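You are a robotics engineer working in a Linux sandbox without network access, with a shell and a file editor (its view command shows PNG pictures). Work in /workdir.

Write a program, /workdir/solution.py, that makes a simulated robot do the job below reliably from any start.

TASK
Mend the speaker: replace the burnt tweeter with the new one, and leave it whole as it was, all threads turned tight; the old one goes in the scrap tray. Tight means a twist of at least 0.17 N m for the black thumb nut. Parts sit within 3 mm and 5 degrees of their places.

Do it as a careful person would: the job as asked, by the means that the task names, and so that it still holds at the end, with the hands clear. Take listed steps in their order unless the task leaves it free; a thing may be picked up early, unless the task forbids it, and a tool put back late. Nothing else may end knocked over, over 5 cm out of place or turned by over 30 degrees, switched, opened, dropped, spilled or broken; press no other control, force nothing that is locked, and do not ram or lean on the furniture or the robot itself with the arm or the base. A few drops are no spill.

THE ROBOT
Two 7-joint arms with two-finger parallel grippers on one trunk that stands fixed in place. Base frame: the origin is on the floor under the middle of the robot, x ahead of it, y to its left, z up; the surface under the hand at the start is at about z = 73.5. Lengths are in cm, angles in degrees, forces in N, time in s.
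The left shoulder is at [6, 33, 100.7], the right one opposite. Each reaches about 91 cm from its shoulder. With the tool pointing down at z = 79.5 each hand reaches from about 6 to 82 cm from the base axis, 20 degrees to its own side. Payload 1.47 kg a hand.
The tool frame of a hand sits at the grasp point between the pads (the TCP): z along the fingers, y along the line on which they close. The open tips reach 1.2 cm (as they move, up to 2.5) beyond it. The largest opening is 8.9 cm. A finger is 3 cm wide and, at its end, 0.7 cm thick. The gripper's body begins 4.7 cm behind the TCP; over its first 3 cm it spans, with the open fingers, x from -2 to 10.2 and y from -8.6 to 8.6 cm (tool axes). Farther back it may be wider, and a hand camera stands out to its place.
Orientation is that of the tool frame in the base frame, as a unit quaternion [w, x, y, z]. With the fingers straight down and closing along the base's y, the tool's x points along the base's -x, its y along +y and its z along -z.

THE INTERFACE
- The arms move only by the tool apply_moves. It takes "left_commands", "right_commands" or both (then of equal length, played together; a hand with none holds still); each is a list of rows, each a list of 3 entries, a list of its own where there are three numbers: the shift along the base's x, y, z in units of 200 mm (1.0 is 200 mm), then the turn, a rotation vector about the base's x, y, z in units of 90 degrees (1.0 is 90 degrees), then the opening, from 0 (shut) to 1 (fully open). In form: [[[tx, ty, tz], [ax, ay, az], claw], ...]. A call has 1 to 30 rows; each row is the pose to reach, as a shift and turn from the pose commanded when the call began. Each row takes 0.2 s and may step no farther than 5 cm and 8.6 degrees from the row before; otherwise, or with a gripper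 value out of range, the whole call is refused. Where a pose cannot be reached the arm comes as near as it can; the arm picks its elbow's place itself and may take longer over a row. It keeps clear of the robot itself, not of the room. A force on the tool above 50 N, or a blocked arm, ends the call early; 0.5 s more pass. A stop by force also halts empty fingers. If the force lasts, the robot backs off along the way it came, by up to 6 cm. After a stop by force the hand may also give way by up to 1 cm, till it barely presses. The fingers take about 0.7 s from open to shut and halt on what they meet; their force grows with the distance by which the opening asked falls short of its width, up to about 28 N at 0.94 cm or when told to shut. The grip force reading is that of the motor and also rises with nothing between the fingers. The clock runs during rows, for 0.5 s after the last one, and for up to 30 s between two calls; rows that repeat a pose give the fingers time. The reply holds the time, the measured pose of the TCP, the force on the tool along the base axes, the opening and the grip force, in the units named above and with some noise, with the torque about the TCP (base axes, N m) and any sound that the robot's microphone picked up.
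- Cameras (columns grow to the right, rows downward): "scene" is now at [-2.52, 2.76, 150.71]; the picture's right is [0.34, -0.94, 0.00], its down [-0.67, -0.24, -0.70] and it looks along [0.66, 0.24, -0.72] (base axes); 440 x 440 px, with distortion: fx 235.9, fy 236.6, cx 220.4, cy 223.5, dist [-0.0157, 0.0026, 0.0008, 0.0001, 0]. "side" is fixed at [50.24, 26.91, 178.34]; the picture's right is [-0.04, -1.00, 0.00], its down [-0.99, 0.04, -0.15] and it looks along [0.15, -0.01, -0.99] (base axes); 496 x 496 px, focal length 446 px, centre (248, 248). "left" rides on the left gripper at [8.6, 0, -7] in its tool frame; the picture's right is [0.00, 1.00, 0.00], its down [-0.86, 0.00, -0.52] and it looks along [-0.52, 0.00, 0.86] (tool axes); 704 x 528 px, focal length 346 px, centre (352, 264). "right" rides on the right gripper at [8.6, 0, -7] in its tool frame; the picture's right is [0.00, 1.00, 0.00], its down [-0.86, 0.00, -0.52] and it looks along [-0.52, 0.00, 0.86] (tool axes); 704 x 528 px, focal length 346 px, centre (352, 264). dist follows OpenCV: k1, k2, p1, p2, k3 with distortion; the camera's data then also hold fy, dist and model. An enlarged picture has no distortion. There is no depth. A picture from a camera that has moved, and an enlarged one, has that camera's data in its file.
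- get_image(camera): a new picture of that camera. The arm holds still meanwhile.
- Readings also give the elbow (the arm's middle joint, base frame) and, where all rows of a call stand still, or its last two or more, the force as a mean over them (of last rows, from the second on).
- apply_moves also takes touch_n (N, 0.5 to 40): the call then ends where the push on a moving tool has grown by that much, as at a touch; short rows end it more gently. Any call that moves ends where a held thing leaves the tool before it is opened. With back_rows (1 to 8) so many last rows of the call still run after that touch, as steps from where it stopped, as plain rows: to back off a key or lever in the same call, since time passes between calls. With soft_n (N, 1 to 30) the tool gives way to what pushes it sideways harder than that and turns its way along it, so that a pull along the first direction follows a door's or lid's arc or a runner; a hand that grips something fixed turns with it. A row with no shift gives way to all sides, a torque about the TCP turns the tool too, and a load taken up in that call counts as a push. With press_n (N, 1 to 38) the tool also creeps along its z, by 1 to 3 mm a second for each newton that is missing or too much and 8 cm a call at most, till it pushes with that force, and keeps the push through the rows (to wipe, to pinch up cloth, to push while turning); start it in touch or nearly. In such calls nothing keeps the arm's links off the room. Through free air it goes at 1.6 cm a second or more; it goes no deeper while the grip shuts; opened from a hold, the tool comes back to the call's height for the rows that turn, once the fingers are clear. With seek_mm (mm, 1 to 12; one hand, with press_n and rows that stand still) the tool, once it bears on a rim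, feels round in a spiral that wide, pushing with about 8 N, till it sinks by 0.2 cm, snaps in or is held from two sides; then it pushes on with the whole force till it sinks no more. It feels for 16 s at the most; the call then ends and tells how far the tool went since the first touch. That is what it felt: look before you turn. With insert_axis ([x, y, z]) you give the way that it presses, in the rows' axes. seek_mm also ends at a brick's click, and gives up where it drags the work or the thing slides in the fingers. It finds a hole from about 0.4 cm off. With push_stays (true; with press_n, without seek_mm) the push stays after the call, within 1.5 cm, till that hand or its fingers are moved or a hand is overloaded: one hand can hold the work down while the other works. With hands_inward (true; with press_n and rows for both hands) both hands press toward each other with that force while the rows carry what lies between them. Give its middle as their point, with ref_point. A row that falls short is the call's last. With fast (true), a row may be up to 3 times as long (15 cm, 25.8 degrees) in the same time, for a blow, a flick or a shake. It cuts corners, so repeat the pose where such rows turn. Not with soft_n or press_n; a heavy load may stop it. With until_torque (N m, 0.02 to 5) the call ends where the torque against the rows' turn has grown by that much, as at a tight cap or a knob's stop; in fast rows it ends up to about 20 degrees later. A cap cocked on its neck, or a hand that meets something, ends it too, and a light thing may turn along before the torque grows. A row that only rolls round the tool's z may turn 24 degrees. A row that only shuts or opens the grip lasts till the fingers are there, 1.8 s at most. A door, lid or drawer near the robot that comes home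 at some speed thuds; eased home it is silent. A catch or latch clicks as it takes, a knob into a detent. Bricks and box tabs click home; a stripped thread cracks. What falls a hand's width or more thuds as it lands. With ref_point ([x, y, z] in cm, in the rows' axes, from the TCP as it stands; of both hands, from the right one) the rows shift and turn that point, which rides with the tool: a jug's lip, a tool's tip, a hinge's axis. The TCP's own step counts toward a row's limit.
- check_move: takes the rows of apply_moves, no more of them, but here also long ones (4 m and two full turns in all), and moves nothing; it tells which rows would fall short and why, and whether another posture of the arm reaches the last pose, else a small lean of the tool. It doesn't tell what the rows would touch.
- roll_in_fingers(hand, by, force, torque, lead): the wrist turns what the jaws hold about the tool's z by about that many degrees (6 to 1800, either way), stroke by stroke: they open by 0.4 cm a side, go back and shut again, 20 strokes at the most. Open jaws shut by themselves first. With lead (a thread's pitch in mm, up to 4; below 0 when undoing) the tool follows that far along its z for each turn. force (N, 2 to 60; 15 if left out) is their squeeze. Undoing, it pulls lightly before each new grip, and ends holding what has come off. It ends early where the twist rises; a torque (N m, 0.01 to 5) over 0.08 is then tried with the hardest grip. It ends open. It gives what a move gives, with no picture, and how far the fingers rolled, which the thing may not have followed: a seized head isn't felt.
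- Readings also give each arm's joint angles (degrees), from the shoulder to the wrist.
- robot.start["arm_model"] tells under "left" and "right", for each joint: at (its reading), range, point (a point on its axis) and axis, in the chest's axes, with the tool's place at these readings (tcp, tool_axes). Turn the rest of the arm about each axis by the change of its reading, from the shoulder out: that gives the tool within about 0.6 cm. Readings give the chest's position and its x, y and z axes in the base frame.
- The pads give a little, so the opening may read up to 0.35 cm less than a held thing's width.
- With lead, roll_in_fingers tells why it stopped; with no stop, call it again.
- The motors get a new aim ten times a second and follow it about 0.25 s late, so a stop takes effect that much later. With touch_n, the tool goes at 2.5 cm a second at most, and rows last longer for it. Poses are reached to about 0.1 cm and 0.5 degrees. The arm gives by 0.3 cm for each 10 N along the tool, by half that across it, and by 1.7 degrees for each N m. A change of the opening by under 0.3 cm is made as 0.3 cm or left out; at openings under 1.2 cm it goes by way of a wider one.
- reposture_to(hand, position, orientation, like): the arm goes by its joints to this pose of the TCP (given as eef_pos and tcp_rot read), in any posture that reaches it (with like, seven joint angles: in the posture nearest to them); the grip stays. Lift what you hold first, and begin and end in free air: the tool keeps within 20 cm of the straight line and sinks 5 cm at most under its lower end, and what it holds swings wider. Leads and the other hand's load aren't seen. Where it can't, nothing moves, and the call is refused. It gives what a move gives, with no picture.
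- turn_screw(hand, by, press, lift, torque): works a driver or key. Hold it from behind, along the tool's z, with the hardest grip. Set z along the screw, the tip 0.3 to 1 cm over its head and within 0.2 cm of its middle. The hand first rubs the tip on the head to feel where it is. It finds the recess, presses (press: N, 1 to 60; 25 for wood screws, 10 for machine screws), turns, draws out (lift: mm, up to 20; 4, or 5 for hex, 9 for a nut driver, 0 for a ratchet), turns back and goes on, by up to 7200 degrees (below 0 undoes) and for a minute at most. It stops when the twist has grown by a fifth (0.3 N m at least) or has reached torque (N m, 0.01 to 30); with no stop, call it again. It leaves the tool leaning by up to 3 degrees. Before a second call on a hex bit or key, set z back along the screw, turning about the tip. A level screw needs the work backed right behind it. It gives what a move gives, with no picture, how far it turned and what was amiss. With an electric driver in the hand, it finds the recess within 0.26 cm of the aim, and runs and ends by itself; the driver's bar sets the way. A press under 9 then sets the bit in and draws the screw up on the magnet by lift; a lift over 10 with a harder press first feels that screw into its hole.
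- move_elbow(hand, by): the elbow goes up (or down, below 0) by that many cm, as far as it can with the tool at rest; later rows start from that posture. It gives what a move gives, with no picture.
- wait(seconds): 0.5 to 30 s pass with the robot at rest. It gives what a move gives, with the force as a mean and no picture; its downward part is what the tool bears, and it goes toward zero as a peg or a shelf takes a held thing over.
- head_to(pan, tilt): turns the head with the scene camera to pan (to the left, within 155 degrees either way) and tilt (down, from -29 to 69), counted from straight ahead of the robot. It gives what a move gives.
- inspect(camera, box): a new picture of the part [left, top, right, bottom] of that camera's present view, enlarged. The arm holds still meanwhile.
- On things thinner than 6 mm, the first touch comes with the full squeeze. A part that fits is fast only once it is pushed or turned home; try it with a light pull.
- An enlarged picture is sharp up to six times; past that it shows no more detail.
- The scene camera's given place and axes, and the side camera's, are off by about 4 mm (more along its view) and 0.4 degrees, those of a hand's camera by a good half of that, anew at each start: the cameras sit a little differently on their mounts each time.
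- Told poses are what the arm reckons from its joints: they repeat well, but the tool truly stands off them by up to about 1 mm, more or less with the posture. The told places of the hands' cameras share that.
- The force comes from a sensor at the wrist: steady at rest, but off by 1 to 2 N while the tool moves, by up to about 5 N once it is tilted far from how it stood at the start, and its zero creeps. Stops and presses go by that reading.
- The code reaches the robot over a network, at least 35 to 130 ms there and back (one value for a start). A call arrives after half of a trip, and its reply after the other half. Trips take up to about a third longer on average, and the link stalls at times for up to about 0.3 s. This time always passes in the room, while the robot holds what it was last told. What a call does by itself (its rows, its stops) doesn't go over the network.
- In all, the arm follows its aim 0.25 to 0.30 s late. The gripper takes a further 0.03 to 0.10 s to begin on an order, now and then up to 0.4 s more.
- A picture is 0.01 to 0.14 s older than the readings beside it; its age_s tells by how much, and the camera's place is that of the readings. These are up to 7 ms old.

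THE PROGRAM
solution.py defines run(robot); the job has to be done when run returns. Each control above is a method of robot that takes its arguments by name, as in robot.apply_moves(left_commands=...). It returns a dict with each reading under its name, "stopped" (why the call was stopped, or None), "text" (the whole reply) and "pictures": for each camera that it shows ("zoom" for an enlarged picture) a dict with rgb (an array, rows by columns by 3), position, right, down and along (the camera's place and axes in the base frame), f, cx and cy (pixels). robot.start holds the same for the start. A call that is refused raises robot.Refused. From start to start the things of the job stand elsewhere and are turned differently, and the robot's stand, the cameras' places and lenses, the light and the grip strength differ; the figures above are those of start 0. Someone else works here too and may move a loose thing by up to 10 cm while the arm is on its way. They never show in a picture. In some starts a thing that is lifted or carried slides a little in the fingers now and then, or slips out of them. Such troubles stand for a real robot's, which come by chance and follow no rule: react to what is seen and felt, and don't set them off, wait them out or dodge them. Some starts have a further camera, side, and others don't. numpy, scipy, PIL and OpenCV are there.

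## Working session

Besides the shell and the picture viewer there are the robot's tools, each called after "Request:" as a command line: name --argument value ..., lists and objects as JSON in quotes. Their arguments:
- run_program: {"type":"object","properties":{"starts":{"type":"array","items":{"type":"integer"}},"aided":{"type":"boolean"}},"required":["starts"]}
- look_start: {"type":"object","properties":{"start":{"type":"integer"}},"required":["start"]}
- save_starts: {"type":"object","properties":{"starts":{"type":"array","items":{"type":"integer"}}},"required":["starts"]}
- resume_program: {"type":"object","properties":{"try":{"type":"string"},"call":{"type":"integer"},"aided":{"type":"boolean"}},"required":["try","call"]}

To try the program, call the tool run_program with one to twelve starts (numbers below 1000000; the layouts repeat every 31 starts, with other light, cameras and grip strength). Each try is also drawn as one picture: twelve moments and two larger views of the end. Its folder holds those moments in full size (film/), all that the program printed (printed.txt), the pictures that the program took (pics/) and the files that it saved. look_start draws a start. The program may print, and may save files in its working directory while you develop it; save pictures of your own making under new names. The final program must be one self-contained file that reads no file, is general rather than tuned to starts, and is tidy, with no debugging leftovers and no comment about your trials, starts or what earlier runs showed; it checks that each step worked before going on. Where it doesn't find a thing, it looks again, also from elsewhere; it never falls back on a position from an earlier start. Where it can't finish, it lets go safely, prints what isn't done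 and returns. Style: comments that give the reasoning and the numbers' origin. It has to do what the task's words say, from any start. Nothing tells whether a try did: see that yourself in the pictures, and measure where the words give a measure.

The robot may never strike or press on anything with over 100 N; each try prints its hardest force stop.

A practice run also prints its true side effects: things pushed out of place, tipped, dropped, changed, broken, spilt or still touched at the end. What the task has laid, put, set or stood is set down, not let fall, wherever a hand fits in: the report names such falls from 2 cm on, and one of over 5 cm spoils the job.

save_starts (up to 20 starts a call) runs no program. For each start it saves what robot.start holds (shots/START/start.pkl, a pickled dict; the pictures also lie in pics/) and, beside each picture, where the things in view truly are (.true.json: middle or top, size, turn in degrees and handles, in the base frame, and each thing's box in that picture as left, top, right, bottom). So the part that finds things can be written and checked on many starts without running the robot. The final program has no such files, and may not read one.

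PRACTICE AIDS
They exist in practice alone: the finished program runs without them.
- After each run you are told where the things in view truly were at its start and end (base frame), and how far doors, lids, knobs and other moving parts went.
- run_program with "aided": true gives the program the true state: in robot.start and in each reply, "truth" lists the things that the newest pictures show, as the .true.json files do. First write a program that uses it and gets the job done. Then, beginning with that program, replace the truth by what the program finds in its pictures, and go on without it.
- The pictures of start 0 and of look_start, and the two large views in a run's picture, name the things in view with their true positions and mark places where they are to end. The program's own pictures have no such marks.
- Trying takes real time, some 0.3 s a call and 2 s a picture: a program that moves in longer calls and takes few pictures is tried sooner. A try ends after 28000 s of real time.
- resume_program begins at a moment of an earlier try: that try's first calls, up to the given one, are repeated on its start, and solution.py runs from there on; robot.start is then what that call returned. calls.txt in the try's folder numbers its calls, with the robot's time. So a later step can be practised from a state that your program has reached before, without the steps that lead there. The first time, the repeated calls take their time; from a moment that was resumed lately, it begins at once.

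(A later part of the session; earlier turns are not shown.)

```bash
cd /workdir; cat > summ.py <<'E'
import pickle,json,glob,os
for s in range(40):
    d=pickle.load(open(f'shots/{s}/start.pkl','rb'))
    th={}
    for f in glob.glob(f'shots/{s}/pics/*.true.json'):
        for t in json.load(open(f))['things']:
            th[(t['name'],tuple(t.get('centre',t.get('top'))))]=t
    print(s,list(d['pictures']),d['left_eef_pos'],d['right_eef_pos'],d['head pan, tilt'],d['chest position'])
    for k in sorted(th):
        t=th[k]; print('    ',k,t['size'],t['yaw'],t.get('foot_top_z'))
E
python3 summ.py | head -330
```

```text
0 ['scene', 'right', 'left', 'side'] [49.69, 43.12, 109.16] [49.75, 4.99, 102.95] [19.7, 45.7] [-0.02, 0.01, 100.69]
     ('aluminium face plate', (69.7, 32.8, 81.7)) [5.6, 12.0, 1.4] -111.0 [81.0, 82.4]
     ('black thumb nut', (65.5, 34.4, 83.1)) [2.4, 2.4, 1.4] -111.0 [82.4, 83.8]
     ('black thumb nut', (73.9, 31.2, 83.1)) [2.4, 2.4, 1.4] -111.0 [82.4, 83.8]
     ('burnt tweeter', (69.7, 32.8, 80.8)) [4.6, 4.6, 3.2] -111.0 [79.2, 82.4]
     ('cherry wall speaker', (67.3, 26.4, 78.3)) [25.0, 15.0, 9.7] -111.0 [73.5, 83.2]
     ('new tweeter', (66.0, 2.5, 75.1)) [4.6, 4.6, 3.2] 76.0 [73.5, 76.7]
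     ('scrap', (66.0, 49.5, 73.9)) [10.4, 12.4] -90.0 None
     ('scrap tray', (66.0, 49.5, 74.7)) [11.0, 13.0, 2.5] -90.0 [73.5, 76.0]
1 ['scene', 'right', 'left', 'side'] [47.01, 42.26, 109.55] [46.26, 1.5, 109.86] [21.7, 48.8] [0.01, 0.01, 100.69]
     ('aluminium face plate', (62.1, 26.0, 81.7)) [5.6, 12.0, 1.4] -40.0 [81.0, 82.4]
     ('black thumb nut', (59.2, 22.5, 83.1)) [2.4, 2.4, 1.4] -40.0 [82.4, 83.8]
     ('black thumb nut', (65.0, 29.4, 83.1)) [2.4, 2.4, 1.4] -40.0 [82.4, 83.8]
     ('burnt tweeter', (62.1, 26.0, 80.8)) [4.6, 4.6, 3.2] -40.0 [79.2, 82.4]
     ('cherry wall speaker', (67.3, 21.6, 78.3)) [25.0, 15.0, 9.7] -40.0 [73.5, 83.2]
     ('new tweeter', (57.4, 1.5, 75.1)) [4.6, 4.6, 3.2] 39.0 [73.5, 76.7]
     ('scrap', (66.0, 44.5, 73.9)) [10.4, 12.4] -90.0 None
     ('scrap tray', (66.0, 44.5, 74.7)) [11.0, 13.0, 2.5] -90.0 [73.5, 76.0]
2 ['scene', 'right', 'left', 'side'] [47.02, 43.52, 102.6] [38.74, -5.62, 106.24] [11.3, 53.6] [0.01, -0.02, 100.69]
     ('aluminium face plate', (69.5, 28.5, 81.7)) [5.6, 12.0, 1.4] -62.0 [81.0, 82.4]
     ('black thumb nut', (65.5, 26.5, 83.1)) [2.4, 2.4, 1.4] -62.0 [82.4, 83.8]
     ('black thumb nut', (73.5, 30.6, 83.1)) [2.4, 2.4, 1.4] -62.0 [82.4, 83.8]
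     ('burnt tweeter', (69.5, 28.5, 80.8)) [4.6, 4.6, 3.2] -62.0 [79.2, 82.4]
     ('cherry wall speaker', (72.6, 22.5, 78.3)) [25.0, 15.0, 9.7] -62.0 [73.5, 83.2]
     ('new tweeter', (68.9, 0.4, 75.1)) [4.6, 4.6, 3.2] 106.0 [73.5, 76.7]
     ('scrap', (71.0, 44.5, 73.9)) [10.4, 12.4] -90.0 None
     ('scrap tray', (71.0, 44.5, 74.7)) [11.0, 13.0, 2.5] -90.0 [73.5, 76.0]
3 ['scene', 'right', 'left', 'side'] [42.3, 35.54, 104.06] [37.86, -10.02, 107.78] [13.6, 51.1] [0.02, 0.0, 100.7]
     ('aluminium face plate', (67.0, 14.4, 81.7)) [5.6, 12.0, 1.4] -74.0 [81.0, 82.4]
     ('black thumb nut', (62.7, 13.1, 83.1)) [2.4, 2.4, 1.4] -74.0 [82.4, 83.8]
     ('black thumb nut', (71.4, 15.6, 83.1)) [2.4, 2.4, 1.4] -74.0 [82.4, 83.8]
     ('burnt tweeter', (67.0, 14.4, 80.8)) [4.6, 4.6, 3.2] -74.0 [79.2, 82.4]
     ('cherry wall speaker', (69.0, 7.8, 78.3)) [25.0, 15.0, 9.7] -74.0 [73.5, 83.2]
     ('new tweeter', (53.5, -1.3, 75.1)) [4.6, 4.6, 3.2] 57.0 [73.5, 76.7]
     ('scrap', (66.0, 39.5, 73.9)) [10.4, 12.4] -90.0 None
     ('scrap tray', (66.0, 39.5, 74.7)) [11.0, 13.0, 2.5] -90.0 [73.5, 76.0]
4 ['scene', 'right', 'left', 'side'] [37.6, 33.15, 108.26] [38.69, -5.99, 108.45] [13.3, 48.2] [-0.02, -0.01, 100.7]
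     ('aluminium face plate', (62.8, 22.6, 81.7)) [5.6, 12.0, 1.4] -64.0 [81.0, 82.4]
     ('black thumb nut', (58.8, 20.6, 83.1)) [2.4, 2.4, 1.4] -64.0 [82.4, 83.8]
     ('black thumb nut', (66.9, 24.6, 83.1)) [2.4, 2.4, 1.4] -64.0 [82.4, 83.8]
     ('burnt tweeter', (62.8, 22.6, 80.8)) [4.6, 4.6, 3.2] -64.0 [79.2, 82.4]
     ('cherry wall speaker', (65.8, 16.5, 78.3)) [25.0, 15.0, 9.7] -64.0 [73.5, 83.2]
     ('new tweeter', (67.8, -4.2, 75.1)) [4.6, 4.6, 3.2] -28.0 [73.5, 76.7]
     ('scrap', (66.0, 39.5, 73.9)) [10.4, 12.4] -90.0 None
     ('scrap tray', (66.0, 39.5, 74.7)) [11.0, 13.0, 2.5] -90.0 [73.5, 76.0]
5 ['scene', 'right', 'left', 'side'] [38.31, 25.98, 111.4] [45.96, -5.48, 101.39] [2.2, 38.0] [-0.0, 0.01, 100.72]
     ('aluminium face plate', (73.3, 19.4, 81.7)) [5.6, 12.0, 1.4] -91.0 [81.0, 82.4]
     ('black thumb nut', (68.8, 19.5, 83.1)) [2.4, 2.4, 1.4] -91.0 [82.4, 83.8]
     ('black thumb nut', (77.8, 19.4, 83.1)) [2.4, 2.4, 1.4] -91.0 [82.4, 83.8]
     ('burnt tweeter', (73.3, 19.4, 80.8)) [4.6, 4.6, 3.2] -91.0 [79.2, 82.4]
     ('cherry wall speaker', (73.2, 12.6, 78.3)) [25.0, 15.0, 9.7] -91.0 [73.5, 83.2]
     ('new tweeter', (63.5, -11.6, 75.1)) [4.6, 4.6, 3.2] 143.0 [73.5, 76.7]
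     ('scrap', (71.0, 39.5, 73.9)) [10.4, 12.4] -90.0 None
6 ['scene', 'right', 'left', 'side'] [47.75, 39.05, 106.23] [53.83, -2.92, 104.89] [16.0, 45.7] [-0.0, 0.01, 100.7]
     ('aluminium face plate', (70.3, 27.3, 81.7)) [5.6, 12.0, 1.4] -84.0 [81.0, 82.4]
     ('black thumb nut', (65.8, 26.9, 83.1)) [2.4, 2.4, 1.4] -84.0 [82.4, 83.8]
     ('black thumb nut', (74.7, 27.8, 83.1)) [2.4, 2.4, 1.4] -84.0 [82.4, 83.8]
     ('burnt tweeter', (70.3, 27.3, 80.8)) [4.6, 4.6, 3.2] -84.0 [79.2, 82.4]
     ('cherry wall speaker', (71.0, 20.6, 78.3)) [25.0, 15.0, 9.7] -84.0 [73.5, 83.2]
     ('new tweeter', (59.7, 1.7, 75.1)) [4.6, 4.6, 3.2] 116.0 [73.5, 76.7]
     ('scrap', (66.0, 44.5, 73.9)) [10.4, 12.4] -90.0 None
     ('scrap tray', (66.0, 44.5, 74.7)) [11.0, 13.0, 2.5] -90.0 [73.5, 76.0]
7 ['scene', 'right', 'left', 'side'] [37.16, 27.53, 109.95] [45.2, -9.91, 105.33] [6.8, 48.0] [0.0, 0.0, 100.7]
     ('aluminium face plate', (67.2, 12.2, 81.7)) [5.6, 12.0, 1.4] -102.0 [81.0, 82.4]
     ('black thumb nut', (62.8, 13.1, 83.1)) [2.4, 2.4, 1.4] -102.0 [82.4, 83.8]
     ('black thumb nut', (71.6, 11.2, 83.1)) [2.4, 2.4, 1.4] -102.0 [82.4, 83.8]
     ('burnt tweeter', (67.2, 12.2, 80.8)) [4.6, 4.6, 3.2] -102.0 [79.2, 82.4]
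     ('cherry wall speaker', (65.8, 5.5, 78.3)) [25.0, 15.0, 9.7] -102.0 [73.5, 83.2]
     ('new tweeter', (57.1, -19.5, 75.1)) [4.6, 4.6, 3.2] -148.0 [73.5, 76.7]
     ('scrap', (66.0, 39.5, 73.9)) [10.4, 12.4] -90.0 None
8 ['scene', 'right', 'left', 'side'] [36.17, 28.83, 108.23] [45.31, -9.66, 104.58] [9.3, 46.0] [0.0, 0.02, 100.71]
     ('aluminium face plate', (75.7, 19.0, 81.7)) [5.6, 12.0, 1.4] -144.0 [81.0, 82.4]
     ('black thumb nut', (73.1, 22.6, 83.1)) [2.4, 2.4, 1.4] -144.0 [82.4, 83.8]
     ('black thumb nut', (78.3, 15.3, 83.1)) [2.4, 2.4, 1.4] -144.0 [82.4, 83.8]
     ('burnt tweeter', (75.7, 19.0, 80.8)) [4.6, 4.6, 3.2] -144.0 [79.2, 82.4]
     ('cherry wall speaker', (70.2, 15.0, 78.3)) [25.0, 15.0, 9.7] -144.0 [73.5, 83.2]
     ('new tweeter', (73.7, -14.7, 75.1)) [4.6, 4.6, 3.2] 12.0 [73.5, 76.7]
     ('scrap', (66.0, 44.5, 73.9)) [10.4, 12.4] -90.0 None
9 ['scene', 'right', 'left', 'side'] [45.53, 28.07, 104.08] [44.48, -12.75, 101.68] [11.0, 40.9] [-0.01, -0.01, 100.69]
     ('aluminium face plate', (68.1, 7.3, 81.7)) [5.6, 12.0, 1.4] -117.0 [81.0, 82.4]
     ('black thumb nut', (64.1, 9.3, 83.1)) [2.4, 2.4, 1.4] -117.0 [82.4, 83.8]
     ('black thumb nut', (72.1, 5.3, 83.1)) [2.4, 2.4, 1.4] -117.0 [82.4, 83.8]
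     ('burnt tweeter', (68.1, 7.3, 80.8)) [4.6, 4.6, 3.2] -117.0 [79.2, 82.4]
     ('cherry wall speaker', (65.0, 1.2, 78.3)) [25.0, 15.0, 9.7] -117.0 [73.5, 83.2]
     ('new tweeter', (58.5, -19.0, 75.1)) [4.6, 4.6, 3.2] 25.0 [73.5, 76.7]
     ('scrap', (66.0, 39.5, 73.9)) [10.4, 12.4] -90.0 None
     ('scrap tray', (66.0, 39.5, 74.7)) [11.0, 13.0, 2.5] -90.0 [73.5, 76.0]
10 ['scene', 'right', 'left', 'side'] [47.0, 46.63, 111.33] [38.99, 3.38, 107.33] [16.2, 47.1] [0.02, 0.01, 100.7]
     ('aluminium face plate', (66.9, 32.8, 81.7)) [5.6, 12.0, 1.4] -54.0 [81.0, 82.4]
     ('black thumb nut', (63.3, 30.2, 83.1)) [2.4, 2.4, 1.4] -54.0 [82.4, 83.8]
     ('black thumb nut', (70.5, 35.5, 83.1)) [2.4, 2.4, 1.4] -54.0 [82.4, 83.8]
     ('burnt tweeter', (66.9, 32.8, 80.8)) [4.6, 4.6, 3.2] -54.0 [79.2, 82.4]
     ('cherry wall speaker', (70.9, 27.3, 78.3)) [25.0, 15.0, 9.7] -54.0 [73.5, 83.2]
     ('new tweeter', (58.6, 0.9, 75.1)) [4.6, 4.6, 3.2] 156.0 [73.5, 76.7]
     ('scrap', (66.0, 49.5, 73.9)) [10.4, 12.4] -90.0 None
     ('scrap tray', (66.0, 49.5, 74.7)) [11.0, 13.0, 2.5] -90.0 [73.5, 76.0]
11 ['scene', 'right', 'left', 'side'] [46.7, 40.16, 105.92] [46.25, -1.22, 108.12] [15.5, 47.4] [-0.0, 0.0, 100.69]
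     ('aluminium face plate', (66.9, 23.4, 81.7)) [5.6, 12.0, 1.4] -46.0 [81.0, 82.4]
     ('black thumb nut', (63.7, 20.2, 83.1)) [2.4, 2.4, 1.4] -46.0 [82.4, 83.8]
     ('black thumb nut', (70.2, 26.5, 83.1)) [2.4, 2.4, 1.4] -46.0 [82.4, 83.8]
     ('burnt tweeter', (66.9, 23.4, 80.8)) [4.6, 4.6, 3.2] -46.0 [79.2, 82.4]
     ('cherry wall speaker', (71.6, 18.5, 78.3)) [25.0, 15.0, 9.7] -46.0 [73.5, 83.2]
     ('new tweeter', (78.8, -3.6, 75.1)) [4.6, 4.6, 3.2] 167.0 [73.5, 76.7]
     ('scrap', (71.0, 44.5, 73.9)) [10.4, 12.4] -90.0 None
     ('scrap tray', (71.0, 44.5, 74.7)) [11.0, 13.0, 2.5] -90.0 [73.5, 76.0]
12 ['scene', 'right', 'left', 'side'] [45.51, 46.87, 106.83] [38.9, -4.7, 109.2] [9.6, 43.6] [-0.01, -0.01, 100.7]
     ('aluminium face plate', (71.7, 25.7, 81.7)) [5.6, 12.0, 1.4] -64.0 [81.0, 82.4]
     ('black thumb nut', (67.6, 23.7, 83.1)) [2.4, 2.4, 1.4] -64.0 [82.4, 83.8]
     ('black thumb nut', (75.7, 27.7, 83.1)) [2.4, 2.4, 1.4] -64.0 [82.4, 83.8]
     ('burnt tweeter', (71.7, 25.7, 80.8)) [4.6, 4.6, 3.2] -64.0 [79.2, 82.4]
     ('cherry wall speaker', (74.6, 19.6, 78.3)) [25.0, 15.0, 9.7] -64.0 [73.5, 83.2]
     ('new tweeter', (75.2, -2.3, 75.1)) [4.6, 4.6, 3.2] 137.0 [73.5, 76.7]
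     ('scrap', (71.0, 44.5, 73.9)) [10.4, 12.4] -90.0 None
     ('scrap tray', (71.0, 44.5, 74.7)) [11.0, 13.0, 2.5] -90.0 [73.5, 76.0]
13 ['scene', 'right', 'left', 'side'] [48.68, 40.02, 106.92] [38.55, -6.92, 110.11] [10.0, 45.1] [-0.0, 0.0, 100.71]
     ('aluminium face plate', (73.5, 21.0, 81.7)) [5.6, 12.0, 1.4] -108.0 [81.0, 82.4]
     ('black thumb nut', (69.3, 22.4, 83.1)) [2.4, 2.4, 1.4] -108.0 [82.4, 83.8]
     ('black thumb nut', (77.8, 19.5, 83.1)) [2.4, 2.4, 1.4] -108.0 [82.4, 83.8]
     ('burnt tweeter', (73.5, 21.0, 80.8)) [4.6, 4.6, 3.2] -108.0 [79.2, 82.4]
     ('cherry wall speaker', (71.4, 14.5, 78.3)) [25.0, 15.0, 9.7] -108.0 [73.5, 83.2]
     ('new tweeter', (69.8, -15.8, 75.1)) [4.6, 4.6, 3.2] 138.0 [73.5, 76.7]
     ('scrap', (66.0, 39.5, 73.9)) [10.4, 12.4] -90.0 None
     ('scrap tray', (66.0, 39.5, 74.7)) [11.0, 13.0, 2.5] -90.0 [73.5, 76.0]
14 ['scene', 'right', 'left', 'side'] [40.01, 35.38, 103.75] [52.46, -8.91, 104.59] [8.0, 46.1] [-0.0, 0.01, 100.7]
     ('aluminium face plate', (70.0, 20.7, 81.7)) [5.6, 12.0, 1.4] -99.0 [81.0, 82.4]
     ('black thumb nut', (65.6, 21.4, 83.1)) [2.4, 2.4, 1.4] -99.0 [82.4, 83.8]
     ('black thumb nut', (74.5, 20.0, 83.1)) [2.4, 2.4, 1.4] -99.0 [82.4, 83.8]
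     ('burnt tweeter', (70.0, 20.7, 80.8)) [4.6, 4.6, 3.2] -99.0 [79.2, 82.4]
     ('cherry wall speaker', (69.0, 14.0, 78.3)) [25.0, 15.0, 9.7] -99.0 [73.5, 83.2]
     ('new tweeter', (65.3, -11.6, 75.1)) [4.6, 4.6, 3.2] -88.0 [73.5, 76.7]
     ('scrap', (66.0, 39.5, 73.9)) [10.4, 12.4] -90.0 None
     ('scrap tray', (66.0, 39.5, 74.7)) [11.0, 13.0, 2.5] -90.0 [73.5, 76.0]
15 ['scene', 'right', 'left', 'side'] [38.97, 24.97, 110.06] [46.15, -3.02, 100.88] [11.6, 38.8] [0.02, 0.01, 100.7]
     ('aluminium face plate', (70.0, 22.0, 81.7)) [5.6, 12.0, 1.4] -58.0 [81.0, 82.4]
     ('black thumb nut', (66.2, 19.6, 83.1)) [2.4, 2.4, 1.4] -58.0 [82.4, 83.8]
     ('black thumb nut', (73.8, 24.4, 83.1)) [2.4, 2.4, 1.4] -58.0 [82.4, 83.8]
     ('burnt tweeter', (70.0, 22.0, 80.8)) [4.6, 4.6, 3.2] -58.0 [79.2, 82.4]
     ('cherry wall speaker', (73.6, 16.2, 78.3)) [25.0, 15.0, 9.7] -58.0 [73.5, 83.2]
     ('new tweeter', (62.8, -14.3, 75.1)) [4.6, 4.6, 3.2] 89.0 [73.5, 76.7]
     ('scrap', (66.0, 39.5, 73.9)) [10.4, 12.4] -90.0 None
16 ['scene', 'right', 'left', 'side'] [35.77, 29.42, 111.31] [46.28, -1.6, 105.22] [19.6, 38.9] [0.01, 0.01, 100.71]
     ('aluminium face plate', (70.4, 21.3, 81.7)) [5.6, 12.0, 1.4] -128.0 [81.0, 82.4]
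     ('black thumb nut', (66.8, 24.1, 83.1)) [2.4, 2.4, 1.4] -128.0 [82.4, 83.8]
     ('black thumb nut', (73.9, 18.5, 83.1)) [2.4, 2.4, 1.4] -128.0 [82.4, 83.8]
     ('burnt tweeter', (70.4, 21.3, 80.8)) [4.6, 4.6, 3.2] -128.0 [79.2, 82.4]
     ('cherry wall speaker', (66.2, 15.9, 78.3)) [25.0, 15.0, 9.7] -128.0 [73.5, 83.2]
     ('new tweeter', (67.4, -4.3, 75.1)) [4.6, 4.6, 3.2] 169.0 [73.5, 76.7]
     ('scrap', (66.0, 39.5, 73.9)) [10.4, 12.4] -90.0 None
17 ['scene', 'right', 'left', 'side'] [38.06, 26.32, 105.75] [38.51, -6.92, 109.35] [5.0, 40.1] [0.01, 0.02, 100.71]
     ('aluminium face plate', (71.5, 20.3, 81.7)) [5.6, 12.0, 1.4] -78.0 [81.0, 82.4]
     ('black thumb nut', (67.1, 19.4, 83.1)) [2.4, 2.4, 1.4] -78.0 [82.4, 83.8]
     ('black thumb nut', (75.9, 21.3, 83.1)) [2.4, 2.4, 1.4] -78.0 [82.4, 83.8]
     ('burnt tweeter', (71.5, 20.3, 80.8)) [4.6, 4.6, 3.2] -78.0 [79.2, 82.4]
     ('cherry wall speaker', (72.9, 13.7, 78.3)) [25.0, 15.0, 9.7] -78.0 [73.5, 83.2]
     ('new tweeter', (56.7, 2.9, 75.1)) [4.6, 4.6, 3.2] -71.0 [73.5, 76.7]
     ('scrap', (66.0, 39.5, 73.9)) [10.4, 12.4] -90.0 None
     ('scrap tray', (66.0, 39.5, 74.7)) [11.0, 13.0, 2.5] -90.0 [73.5, 76.0]
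18 ['scene', 'right', 'left', 'side'] [37.59, 31.8, 109.93] [45.26, -9.93, 103.28] [14.3, 47.0] [-0.0, 0.0, 100.72]
     ('aluminium face plate', (68.7, 18.6, 81.7)) [5.6, 12.0, 1.4] -97.0 [81.0, 82.4]
     ('black thumb nut', (64.2, 19.2, 83.1)) [2.4, 2.4, 1.4] -97.0 [82.4, 83.8]
     ('black thumb nut', (73.1, 18.0, 83.1)) [2.4, 2.4, 1.4] -97.0 [82.4, 83.8]
     ('burnt tweeter', (68.7, 18.6, 80.8)) [4.6, 4.6, 3.2] -97.0 [79.2, 82.4]
     ('cherry wall speaker', (67.8, 11.9, 78.3)) [25.0, 15.0, 9.7] -97.0 [73.5, 83.2]
     ('new tweeter', (51.2, 11.5, 75.1)) [4.6, 4.6, 3.2] 124.0 [73.5, 76.7]
     ('scrap', (66.0, 44.5, 73.9)) [10.4, 12.4] -90.0 None
19 ['scene', 'right', 'left', 'side'] [46.55, 32.19, 105.51] [45.04, -10.62, 102.23] [3.3, 45.6] [-0.0, 0.01, 100.69]
     ('aluminium face plate', (64.9, 15.2, 81.7)) [5.6, 12.0, 1.4] -85.0 [81.0, 82.4]
     ('black thumb nut', (60.5, 14.8, 83.1)) [2.4, 2.4, 1.4] -85.0 [82.4, 83.8]
     ('black thumb nut', (69.4, 15.6, 83.1)) [2.4, 2.4, 1.4] -85.0 [82.4, 83.8]
     ('burnt tweeter', (64.9, 15.2, 80.8)) [4.6, 4.6, 3.2] -85.0 [79.2, 82.4]
     ('cherry wall speaker', (65.6, 8.4, 78.3)) [25.0, 15.0, 9.7] -85.0 [73.5, 83.2]
     ('new tweeter', (77.9, -19.3, 75.1)) [4.6, 4.6, 3.2] -107.0 [73.5, 76.7]
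     ('scrap', (66.0, 39.5, 73.9)) [10.4, 12.4] -90.0 None
     ('scrap tray', (66.0, 39.5, 74.7)) [11.0, 13.0, 2.5] -90.0 [73.5, 76.0]
20 ['scene', 'right', 'left', 'side'] [39.62, 23.88, 103.93] [46.02, -4.49, 100.65] [8.1, 46.9] [0.01, -0.01, 100.7]
     ('aluminium face plate', (67.9, 19.6, 81.7)) [5.6, 12.0, 1.4] -81.0 [81.0, 82.4]
     ('black thumb nut', (63.4, 18.9, 83.1)) [2.4, 2.4, 1.4] -81.0 [82.4, 83.8]
     ('black thumb nut', (72.3, 20.3, 83.1)) [2.4, 2.4, 1.4] -81.0 [82.4, 83.8]
     ('burnt tweeter', (67.9, 19.6, 80.8)) [4.6, 4.6, 3.2] -81.0 [79.2, 82.4]
     ('cherry wall speaker', (68.9, 12.8, 78.3)) [25.0, 15.0, 9.7] -81.0 [73.5, 83.2]
     ('new tweeter', (61.7, -17.5, 75.1)) [4.6, 4.6, 3.2] 174.0 [73.5, 76.7]
     ('scrap', (66.0, 39.5, 73.9)) [10.4, 12.4] -90.0 None
     ('scrap tray', (66.0, 39.5, 74.7)) [11.0, 13.0, 2.5] -90.0 [73.5, 76.0]
21 ['scene', 'right', 'left', 'side'] [37.54, 27.1, 107.43] [38.78, -5.79, 107.84] [14.2, 48.1] [-0.01, 0.0, 100.7]
     ('aluminium face plate', (70.1, 22.7, 81.7)) [5.6, 12.0, 1.4] -93.0 [81.0, 82.4]
     ('black thumb nut', (65.6, 22.9, 83.1)) [2.4, 2.4, 1.4] -93.0 [82.4, 83.8]
     ('black thumb nut', (74.6, 22.4, 83.1)) [2.4, 2.4, 1.4] -93.0 [82.4, 83.8]
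     ('burnt tweeter', (70.1, 22.7, 80.8)) [4.6, 4.6, 3.2] -93.0 [79.2, 82.4]
     ('cherry wall speaker', (69.7, 15.9, 78.3)) [25.0, 15.0, 9.7] -93.0 [73.5, 83.2]
     ('new tweeter', (60.6, -9.0, 75.1)) [4.6, 4.6, 3.2] -49.0 [73.5, 76.7]
     ('scrap', (66.0, 39.5, 73.9)) [10.4, 12.4] -90.0 None
22 ['scene', 'right', 'left', 'side'] [47.62, 43.78, 100.79] [38.8, -5.29, 106.72] [13.8, 40.4] [0.0, -0.0, 100.71]
     ('aluminium face plate', (75.8, 21.5, 81.7)) [5.6, 12.0, 1.4] -151.0 [81.0, 82.4]
     ('black thumb nut', (73.7, 25.5, 83.1)) [2.4, 2.4, 1.4] -151.0 [82.4, 83.8]
     ('black thumb nut', (78.0, 17.6, 83.1)) [2.4, 2.4, 1.4] -151.0 [82.4, 83.8]
     ('burnt tweeter', (75.8, 21.6, 80.8)) [4.6, 4.6, 3.2] -151.0 [79.2, 82.4]
     ('cherry wall speaker', (69.9, 18.3, 78.3)) [25.0, 15.0, 9.7] -151.0 [73.5, 83.2]
     ('new tweeter', (67.4, -12.4, 75.1)) [4.6, 4.6, 3.2] 80.0 [73.5, 76.7]
     ('scrap', (66.0, 39.5, 73.9)) [10.4, 12.4] -90.0 None
     ('scrap tray', (66.0, 39.5, 74.7)) [11.0, 13.0, 2.5] -90.0 [73.5, 76.0]
23 ['scene', 'right', 'left', 'side'] [39.58, 24.0, 106.9] [44.86, -11.54, 102.75] [10.7, 37.7] [-0.01, -0.0, 100.71]
     ('aluminium face plate', (70.8, 19.4, 81.7)) [5.6, 12.0, 1.4] -60.0 [81.0, 82.4]
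     ('black thumb nut', (66.9, 17.2, 83.1)) [2.4, 2.4, 1.4] -60.0 [82.4, 83.8]
     ('black thumb nut', (74.7, 21.7, 83.1)) [2.4, 2.4, 1.4] -60.0 [82.4, 83.8]
     ('burnt tweeter', (70.8, 19.4, 80.8)) [4.6, 4.6, 3.2] -60.0 [79.2, 82.4]
     ('cherry wall speaker', (74.2, 13.5, 78.3)) [25.0, 15.0, 9.7] -60.0 [73.5, 83.2]
     ('new tweeter', (68.1, -9.4, 75.1)) [4.6, 4.6, 3.2] -29.0 [73.5, 76.7]
     ('scrap', (71.0, 39.5, 73.9)) [10.4, 12.4] -90.0 None
24 ['scene', 'right', 'left', 'side'] [41.03, 21.45, 109.18] [44.65, -12.4, 103.06] [10.4, 46.7] [-0.0, 0.02, 100.7]
     ('aluminium face plate', (69.9, 12.2, 81.7)) [5.6, 12.0, 1.4] -98.0 [81.0, 82.4]
     ('black thumb nut', (65.4, 12.8, 83.1)) [2.4, 2.4, 1.4] -98.0 [82.4, 83.8]
     ('black thumb nut', (74.3, 11.6, 83.1)) [2.4, 2.4, 1.4] -98.0 [82.4, 83.8]
     ('burnt tweeter', (69.9, 12.2, 80.8)) [4.6, 4.6, 3.2] -98.0 [79.2, 82.4]
     ('cherry wall speaker', (68.9, 5.5, 78.3)) [25.0, 15.0, 9.7] -98.0 [73.5, 83.2]
     ('new tweeter', (72.7, -13.5, 75.1)) [4.6, 4.6, 3.2] -158.0 [73.5, 76.7]
     ('scrap', (66.0, 39.5, 73.9)) [10.4, 12.4] -90.0 None
25 ['scene', 'right', 'left', 'side'] [39.68, 23.81, 105.59] [37.72, -10.57, 109.97] [10.7, 44.6] [-0.01, -0.01, 100.69]
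     ('aluminium face plate', (71.3, 18.3, 81.7)) [5.6, 12.0, 1.4] -88.0 [81.0, 82.4]
     ('black thumb nut', (66.8, 18.1, 83.1)) [2.4, 2.4, 1.4] -88.0 [82.4, 83.8]
     ('black thumb nut', (75.8, 18.4, 83.1)) [2.4, 2.4, 1.4] -88.0 [82.4, 83.8]
     ('burnt tweeter', (71.3, 18.3, 80.8)) [4.6, 4.6, 3.2] -88.0 [79.2, 82.4]
     ('cherry wall speaker', (71.5, 11.5, 78.3)) [25.0, 15.0, 9.7] -88.0 [73.5, 83.2]
     ('new tweeter', (80.0, -11.8, 75.1)) [4.6, 4.6, 3.2] 39.0 [73.5, 76.7]
     ('scrap', (66.0, 39.5, 73.9)) [10.4, 12.4] -90.0 None
     ('scrap tray', (66.0, 39.5, 74.7)) [11.0, 13.0, 2.5] -90.0 [73.5, 76.0]
26 ['scene', 'right', 'left', 'side'] [45.37, 32.3, 101.92] [44.77, -11.74, 105.2] [8.5, 42.2] [-0.01, -0.01, 100.7]
     ('aluminium face plate', (69.0, 17.6, 81.7)) [5.6, 12.0, 1.4] -100.0 [81.0, 82.4]
     ('black thumb nut', (64.6, 18.4, 83.1)) [2.4, 2.4, 1.4] -100.0 [82.4, 83.8]
     ('black thumb nut', (73.4, 16.8, 83.1)) [2.4, 2.4, 1.4] -100.0 [82.4, 83.8]
     ('burnt tweeter', (69.0, 17.6, 80.8)) [4.6, 4.6, 3.2] -100.0 [79.2, 82.4]
     ('cherry wall speaker', (67.8, 10.9, 78.3)) [25.0, 15.0, 9.7] -100.0 [73.5, 83.2]
     ('new tweeter', (59.1, -13.3, 75.1)) [4.6, 4.6, 3.2] -62.0 [73.5, 76.7]
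     ('scrap', (66.0, 39.5, 73.9)) [10.4, 12.4] -90.0 None
     ('scrap tray', (66.0, 39.5, 74.7)) [11.0, 13.0, 2.5] -90.0 [73.5, 76.0]
27 ['scene', 'right', 'left', 'side'] [38.81, 25.2, 106.95] [39.06, -3.08, 108.05] [6.5, 50.1] [0.02, 0.01, 100.69]
     ('aluminium face plate', (72.1, 21.2, 81.7)) [5.6, 12.0, 1.4] -126.0 [81.0, 82.4]
     ('black thumb nut', (68.5, 23.9, 83.1)) [2.4, 2.4, 1.4] -126.0 [82.4, 83.8]
     ('black thumb nut', (75.8, 18.6, 83.1)) [2.4, 2.4, 1.4] -126.0 [82.4, 83.8]
     ('burnt tweeter', (72.1, 21.3, 80.8)) [4.6, 4.6, 3.2] -126.0 [79.2, 82.4]
     ('cherry wall speaker', (68.1, 15.8, 78.3)) [25.0, 15.0, 9.7] -126.0 [73.5, 83.2]
     ('new tweeter', (60.8, -7.4, 75.1)) [4.6, 4.6, 3.2] 65.0 [73.5, 76.7]
     ('scrap', (66.0, 44.5, 73.9)) [10.4, 12.4] -90.0 None
28 ['scene', 'right', 'left', 'side'] [35.98, 29.13, 111.35] [46.22, -2.05, 100.89] [12.0, 44.3] [0.01, -0.0, 100.7]
     ('aluminium face plate', (69.8, 30.3, 81.7)) [5.6, 12.0, 1.4] -72.0 [81.0, 82.4]
     ('black thumb nut', (65.5, 29.0, 83.1)) [2.4, 2.4, 1.4] -72.0 [82.4, 83.8]
     ('black thumb nut', (74.1, 31.7, 83.1)) [2.4, 2.4, 1.4] -72.0 [82.4, 83.8]
     ('burnt tweeter', (69.8, 30.3, 80.8)) [4.6, 4.6, 3.2] -72.0 [79.2, 82.4]
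     ('cherry wall speaker', (71.9, 23.9, 78.3)) [25.0, 15.0, 9.7] -72.0 [73.5, 83.2]
     ('new tweeter', (76.5, -1.0, 75.1)) [4.6, 4.6, 3.2] 18.0 [73.5, 76.7]
     ('scrap', (66.0, 49.5, 73.9)) [10.4, 12.4] -90.0 None
29 ['scene', 'right', 'left', 'side'] [38.82, 36.66, 109.33] [46.19, -2.27, 108.54] [8.5, 45.8] [0.02, -0.0, 100.71]
     ('aluminium face plate', (72.3, 23.3, 81.7)) [5.6, 12.0, 1.4] -107.0 [81.0, 82.4]
     ('black thumb nut', (68.0, 24.6, 83.1)) [2.4, 2.4, 1.4] -107.0 [82.4, 83.8]
     ('black thumb nut', (76.6, 22.0, 83.1)) [2.4, 2.4, 1.4] -107.0 [82.4, 83.8]
     ('burnt tweeter', (72.3, 23.3, 80.8)) [4.6, 4.6, 3.2] -107.0 [79.2, 82.4]
     ('cherry wall speaker', (70.3, 16.8, 78.3)) [25.0, 15.0, 9.7] -107.0 [73.5, 83.2]
     ('new tweeter', (67.0, -9.2, 75.1)) [4.6, 4.6, 3.2] 84.0 [73.5, 76.7]
     ('scrap', (66.0, 39.5, 73.9)) [10.4, 12.4] -90.0 None
     ('scrap tray', (66.0, 39.5, 74.7)) [11.0, 13.0, 2.5] -90.0 [73.5, 76.0]
30 ['scene', 'right', 'left', 'side'] [39.86, 30.41, 107.54] [46.3, -1.93, 106.04] [11.4, 46.4] [0.01, -0.0, 100.7]
     ('aluminium face plate', (76.1, 21.6, 81.7)) [5.6, 12.0, 1.4] -104.0 [81.0, 82.4]
     ('black thumb nut', (71.7, 22.7, 83.1)) [2.4, 2.4, 1.4] -104.0 [82.4, 83.8]
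     ('black thumb nut', (80.5, 20.5, 83.1)) [2.4, 2.4, 1.4] -104.0 [82.4, 83.8]
     ('burnt tweeter', (76.1, 21.6, 80.8)) [4.6, 4.6, 3.2] -104.0 [79.2, 82.4]
     ('cherry wall speaker', (74.5, 15.0, 78.3)) [25.0, 15.0, 9.7] -104.0 [73.5, 83.2]
     ('new tweeter', (55.3, 0.4, 75.1)) [4.6, 4.6, 3.2] 95.0 [73.5, 76.7]
     ('scrap', (66.0, 39.5, 73.9)) [10.4, 12.4] -90.0 None
     ('scrap tray', (66.0, 39.5, 74.7)) [11.0, 13.0, 2.5] -90.0 [73.5, 76.0]
31 ['scene', 'right', 'left', 'side'] [38.59, 46.28, 106.8] [46.27, -1.11, 107.9] [20.4, 46.1] [0.01, 0.0, 100.7]
     ('aluminium face plate', (69.7, 32.8, 81.7)) [5.6, 12.0, 1.4] -111.0 [81.0, 82.4]
     ('black thumb nut', (65.5, 34.4, 83.1)) [2.4, 2.4, 1.4] -111.0 [82.4, 83.8]
     ('black thumb nut', (73.9, 31.2, 83.1)) [2.4, 2.4, 1.4] -111.0 [82.4, 83.8]
     ('burnt tweeter', (69.7, 32.8, 80.8)) [4.6, 4.6, 3.2] -111.0 [79.2, 82.4]
     ('cherry wall speaker', (67.3, 26.4, 78.3)) [25.0, 15.0, 9.7] -111.0 [73.5, 83.2]
     ('new tweeter', (66.0, 2.5, 75.1)) [4.6, 4.6, 3.2] 76.0 [73.5, 76.7]
     ('scrap', (66.0, 49.5, 73.9)) [10.4, 12.4] -90.0 None
     ('scrap tray', (66.0, 49.5, 74.7)) [11.0, 13.0, 2.5] -90.0 [73.5, 76.0]
32 ['scene', 'right', 'left', 'side'] [43.08, 47.39, 101.06] [38.85, -4.98, 108.36] [11.5, 55.1] [0.0, 0.0, 100.7]
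     ('aluminium face plate', (62.1, 26.0, 81.7)) [5.6, 12.0, 1.4] -40.0 [81.0, 82.4]
     ('black thumb nut', (59.2, 22.5, 83.1)) [2.4, 2.4, 1.4] -40.0 [82.4, 83.8]
     ('black thumb nut', (65.0, 29.4, 83.1)) [2.4, 2.4, 1.4] -40.0 [82.4, 83.8]
     ('burnt tweeter', (62.1, 26.0, 80.8)) [4.6, 4.6, 3.2] -40.0 [79.2, 82.4]
     ('cherry wall speaker', (67.3, 21.6, 78.3)) [25.0, 15.0, 9.7] -40.0 [73.5, 83.2]
     ('new tweeter', (57.4, 1.5, 75.1)) [4.6, 4.6, 3.2] 39.0 [73.5, 76.7]
     ('scrap', (66.0, 44.5, 73.9)) [10.4, 12.4] -90.0 None
     ('scrap tray', (66.0, 44.5, 74.7)) [11.0, 13.0, 2.5] -90.0 [73.5, 76.0]
33 ['scene', 'right', 'left', 'side'] [43.34, 38.85, 100.81] [38.76, -5.68, 108.55] [11.5, 44.5] [-0.02, 0.01, 100.7]
     ('aluminium face plate', (69.5, 28.5, 81.7)) [5.6, 12.0, 1.4] -62.0 [81.0, 82.4]
     ('black thumb nut', (65.5, 26.5, 83.1)) [2.4, 2.4, 1.4] -62.0 [82.4, 83.8]
     ('black thumb nut', (73.5, 30.6, 83.1)) [2.4, 2.4, 1.4] -62.0 [82.4, 83.8]
     ('burnt tweeter', (69.5, 28.5, 80.8)) [4.6, 4.6, 3.2] -62.0 [79.2, 82.4]
     ('cherry wall speaker', (72.6, 22.5, 78.3)) [25.0, 15.0, 9.7] -62.0 [73.5, 83.2]
     ('new tweeter', (68.9, 0.4, 75.1)) [4.6, 4.6, 3.2] 106.0 [73.5, 76.7]
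     ('scrap', (71.0, 44.5, 73.9)) [10.4, 12.4] -90.0 None
     ('scrap tray', (71.0, 44.5, 74.7)) [11.0, 13.0, 2.5] -90.0 [73.5, 76.0]
34 ['scene', 'right', 'left', 'side'] [39.13, 24.72, 106.95] [45.28, -9.45, 102.49] [14.8, 49.8] [0.0, 0.0, 100.71]
     ('aluminium face plate', (67.0, 14.4, 81.7)) [5.6, 12.0, 1.4] -74.0 [81.0, 82.4]
     ('black thumb nut', (62.7, 13.1, 83.1)) [2.4, 2.4, 1.4] -74.0 [82.4, 83.8]
     ('black thumb nut', (71.4, 15.6, 83.1)) [2.4, 2.4, 1.4] -74.0 [82.4, 83.8]
     ('burnt tweeter', (67.0, 14.4, 80.8)) [4.6, 4.6, 3.2] -74.0 [79.2, 82.4]
     ('cherry wall speaker', (69.0, 7.8, 78.3)) [25.0, 15.0, 9.7] -74.0 [73.5, 83.2]
     ('new tweeter', (53.5, -1.3, 75.1)) [4.6, 4.6, 3.2] 57.0 [73.5, 76.7]
     ('scrap', (66.0, 39.5, 73.9)) [10.4, 12.4] -90.0 None
     ('scrap tray', (66.0, 39.5, 74.7)) [11.0, 13.0, 2.5] -90.0 [73.5, 76.0]
35 ['scene', 'right', 'left', 'side'] [42.17, 42.09, 107.55] [50.88, -6.3, 103.68] [5.4, 39.6] [0.0, 0.02, 100.71]
     ('aluminium face plate', (62.8, 22.6, 81.7)) [5.6, 12.0, 1.4] -64.0 [81.0, 82.4]
     ('black thumb nut', (58.8, 20.6, 83.1)) [2.4, 2.4, 1.4] -64.0 [82.4, 83.8]
     ('black thumb nut', (66.9, 24.6, 83.1)) [2.4, 2.4, 1.4] -64.0 [82.4, 83.8]
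     ('burnt tweeter', (62.8, 22.6, 80.8)) [4.6, 4.6, 3.2] -64.0 [79.2, 82.4]
     ('cherry wall speaker', (65.8, 16.5, 78.3)) [25.0, 15.0, 9.7] -64.0 [73.5, 83.2]
     ('new tweeter', (67.8, -4.2, 75.1)) [4.6, 4.6, 3.2] -28.0 [73.5, 76.7]
     ('scrap', (66.0, 39.5, 73.9)) [10.4, 12.4] -90.0 None
     ('scrap tray', (66.0, 39.5, 74.7)) [11.0, 13.0, 2.5] -90.0 [73.5, 76.0]
36 ['scene', 'right', 'left', 'side'] [39.09, 24.8, 106.41] [52.93, -7.92, 106.69] [14.6, 48.2] [-0.0, -0.01, 100.7]
     ('aluminium face plate', (73.3, 19.5, 81.7)) [5.6, 12.0, 1.4] -91.0 [81.0, 82.4]
     ('black thumb nut', (68.8, 19.5, 83.1)) [2.4, 2.4, 1.4] -91.0 [82.4, 83.8]
     ('black thumb nut', (77.8, 19.4, 83.1)) [2.4, 2.4, 1.4] -91.0 [82.4, 83.8]
     ('burnt tweeter', (73.3, 19.5, 80.8)) [4.6, 4.6, 3.2] -91.0 [79.2, 82.4]
     ('cherry wall speaker', (73.2, 12.7, 78.3)) [25.0, 15.0, 9.7] -91.0 [73.5, 83.2]
     ('new tweeter', (63.5, -11.6, 75.1)) [4.6, 4.6, 3.2] 143.0 [73.5, 76.7]
     ('scrap', (71.0, 39.5, 73.9)) [10.4, 12.4] -90.0 None
37 ['scene', 'right', 'left', 'side'] [40.96, 37.81, 107.4] [46.26, 1.19, 108.1] [22.2, 48.3] [-0.0, 0.01, 100.7]
     ('aluminium face plate', (70.3, 27.3, 81.7)) [5.6, 12.0, 1.4] -84.0 [81.0, 82.4]
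     ('black thumb nut', (65.8, 26.9, 83.1)) [2.4, 2.4, 1.4] -84.0 [82.4, 83.8]
     ('black thumb nut', (74.7, 27.8, 83.1)) [2.4, 2.4, 1.4] -84.0 [82.4, 83.8]
     ('burnt tweeter', (70.3, 27.3, 80.8)) [4.6, 4.6, 3.2] -84.0 [79.2, 82.4]
     ('cherry wall speaker', (71.0, 20.6, 78.3)) [25.0, 15.0, 9.7] -84.0 [73.5, 83.2]
     ('new tweeter', (59.7, 1.7, 75.1)) [4.6, 4.6, 3.2] 116.0 [73.5, 76.7]
     ('scrap', (66.0, 44.5, 73.9)) [10.4, 12.4] -90.0 None
     ('scrap tray', (66.0, 44.5, 74.7)) [11.0, 13.0, 2.5] -90.0 [73.5, 76.0]
```

```bash
cd /workdir; cat > mont.py <<'E'
import pickle,numpy as np,cv2,sys
def load(s): return pickle.load(open(f'shots/{s}/start.pkl','rb'))
for cam in ['side','scene','left','right']:
    ims=[]
    for s in range(12):
        im=load(s)['pictures'][cam]['rgb']
        im=cv2.resize(im,(480,int(480*im.shape[0]/im.shape[1])))
        im=im.copy(); cv2.putText(im,str(s),(5,20),0,0.7,(255,255,0),2)
        ims.append(im)
    M=np.vstack([np.hstack(ims[i*4:i*4+4]) for i in range(3)])
    cv2.imwrite(f'pics/m_{cam}.png',M[...,::-1])
E
python3 mont.py
```

```text
(no output)
```

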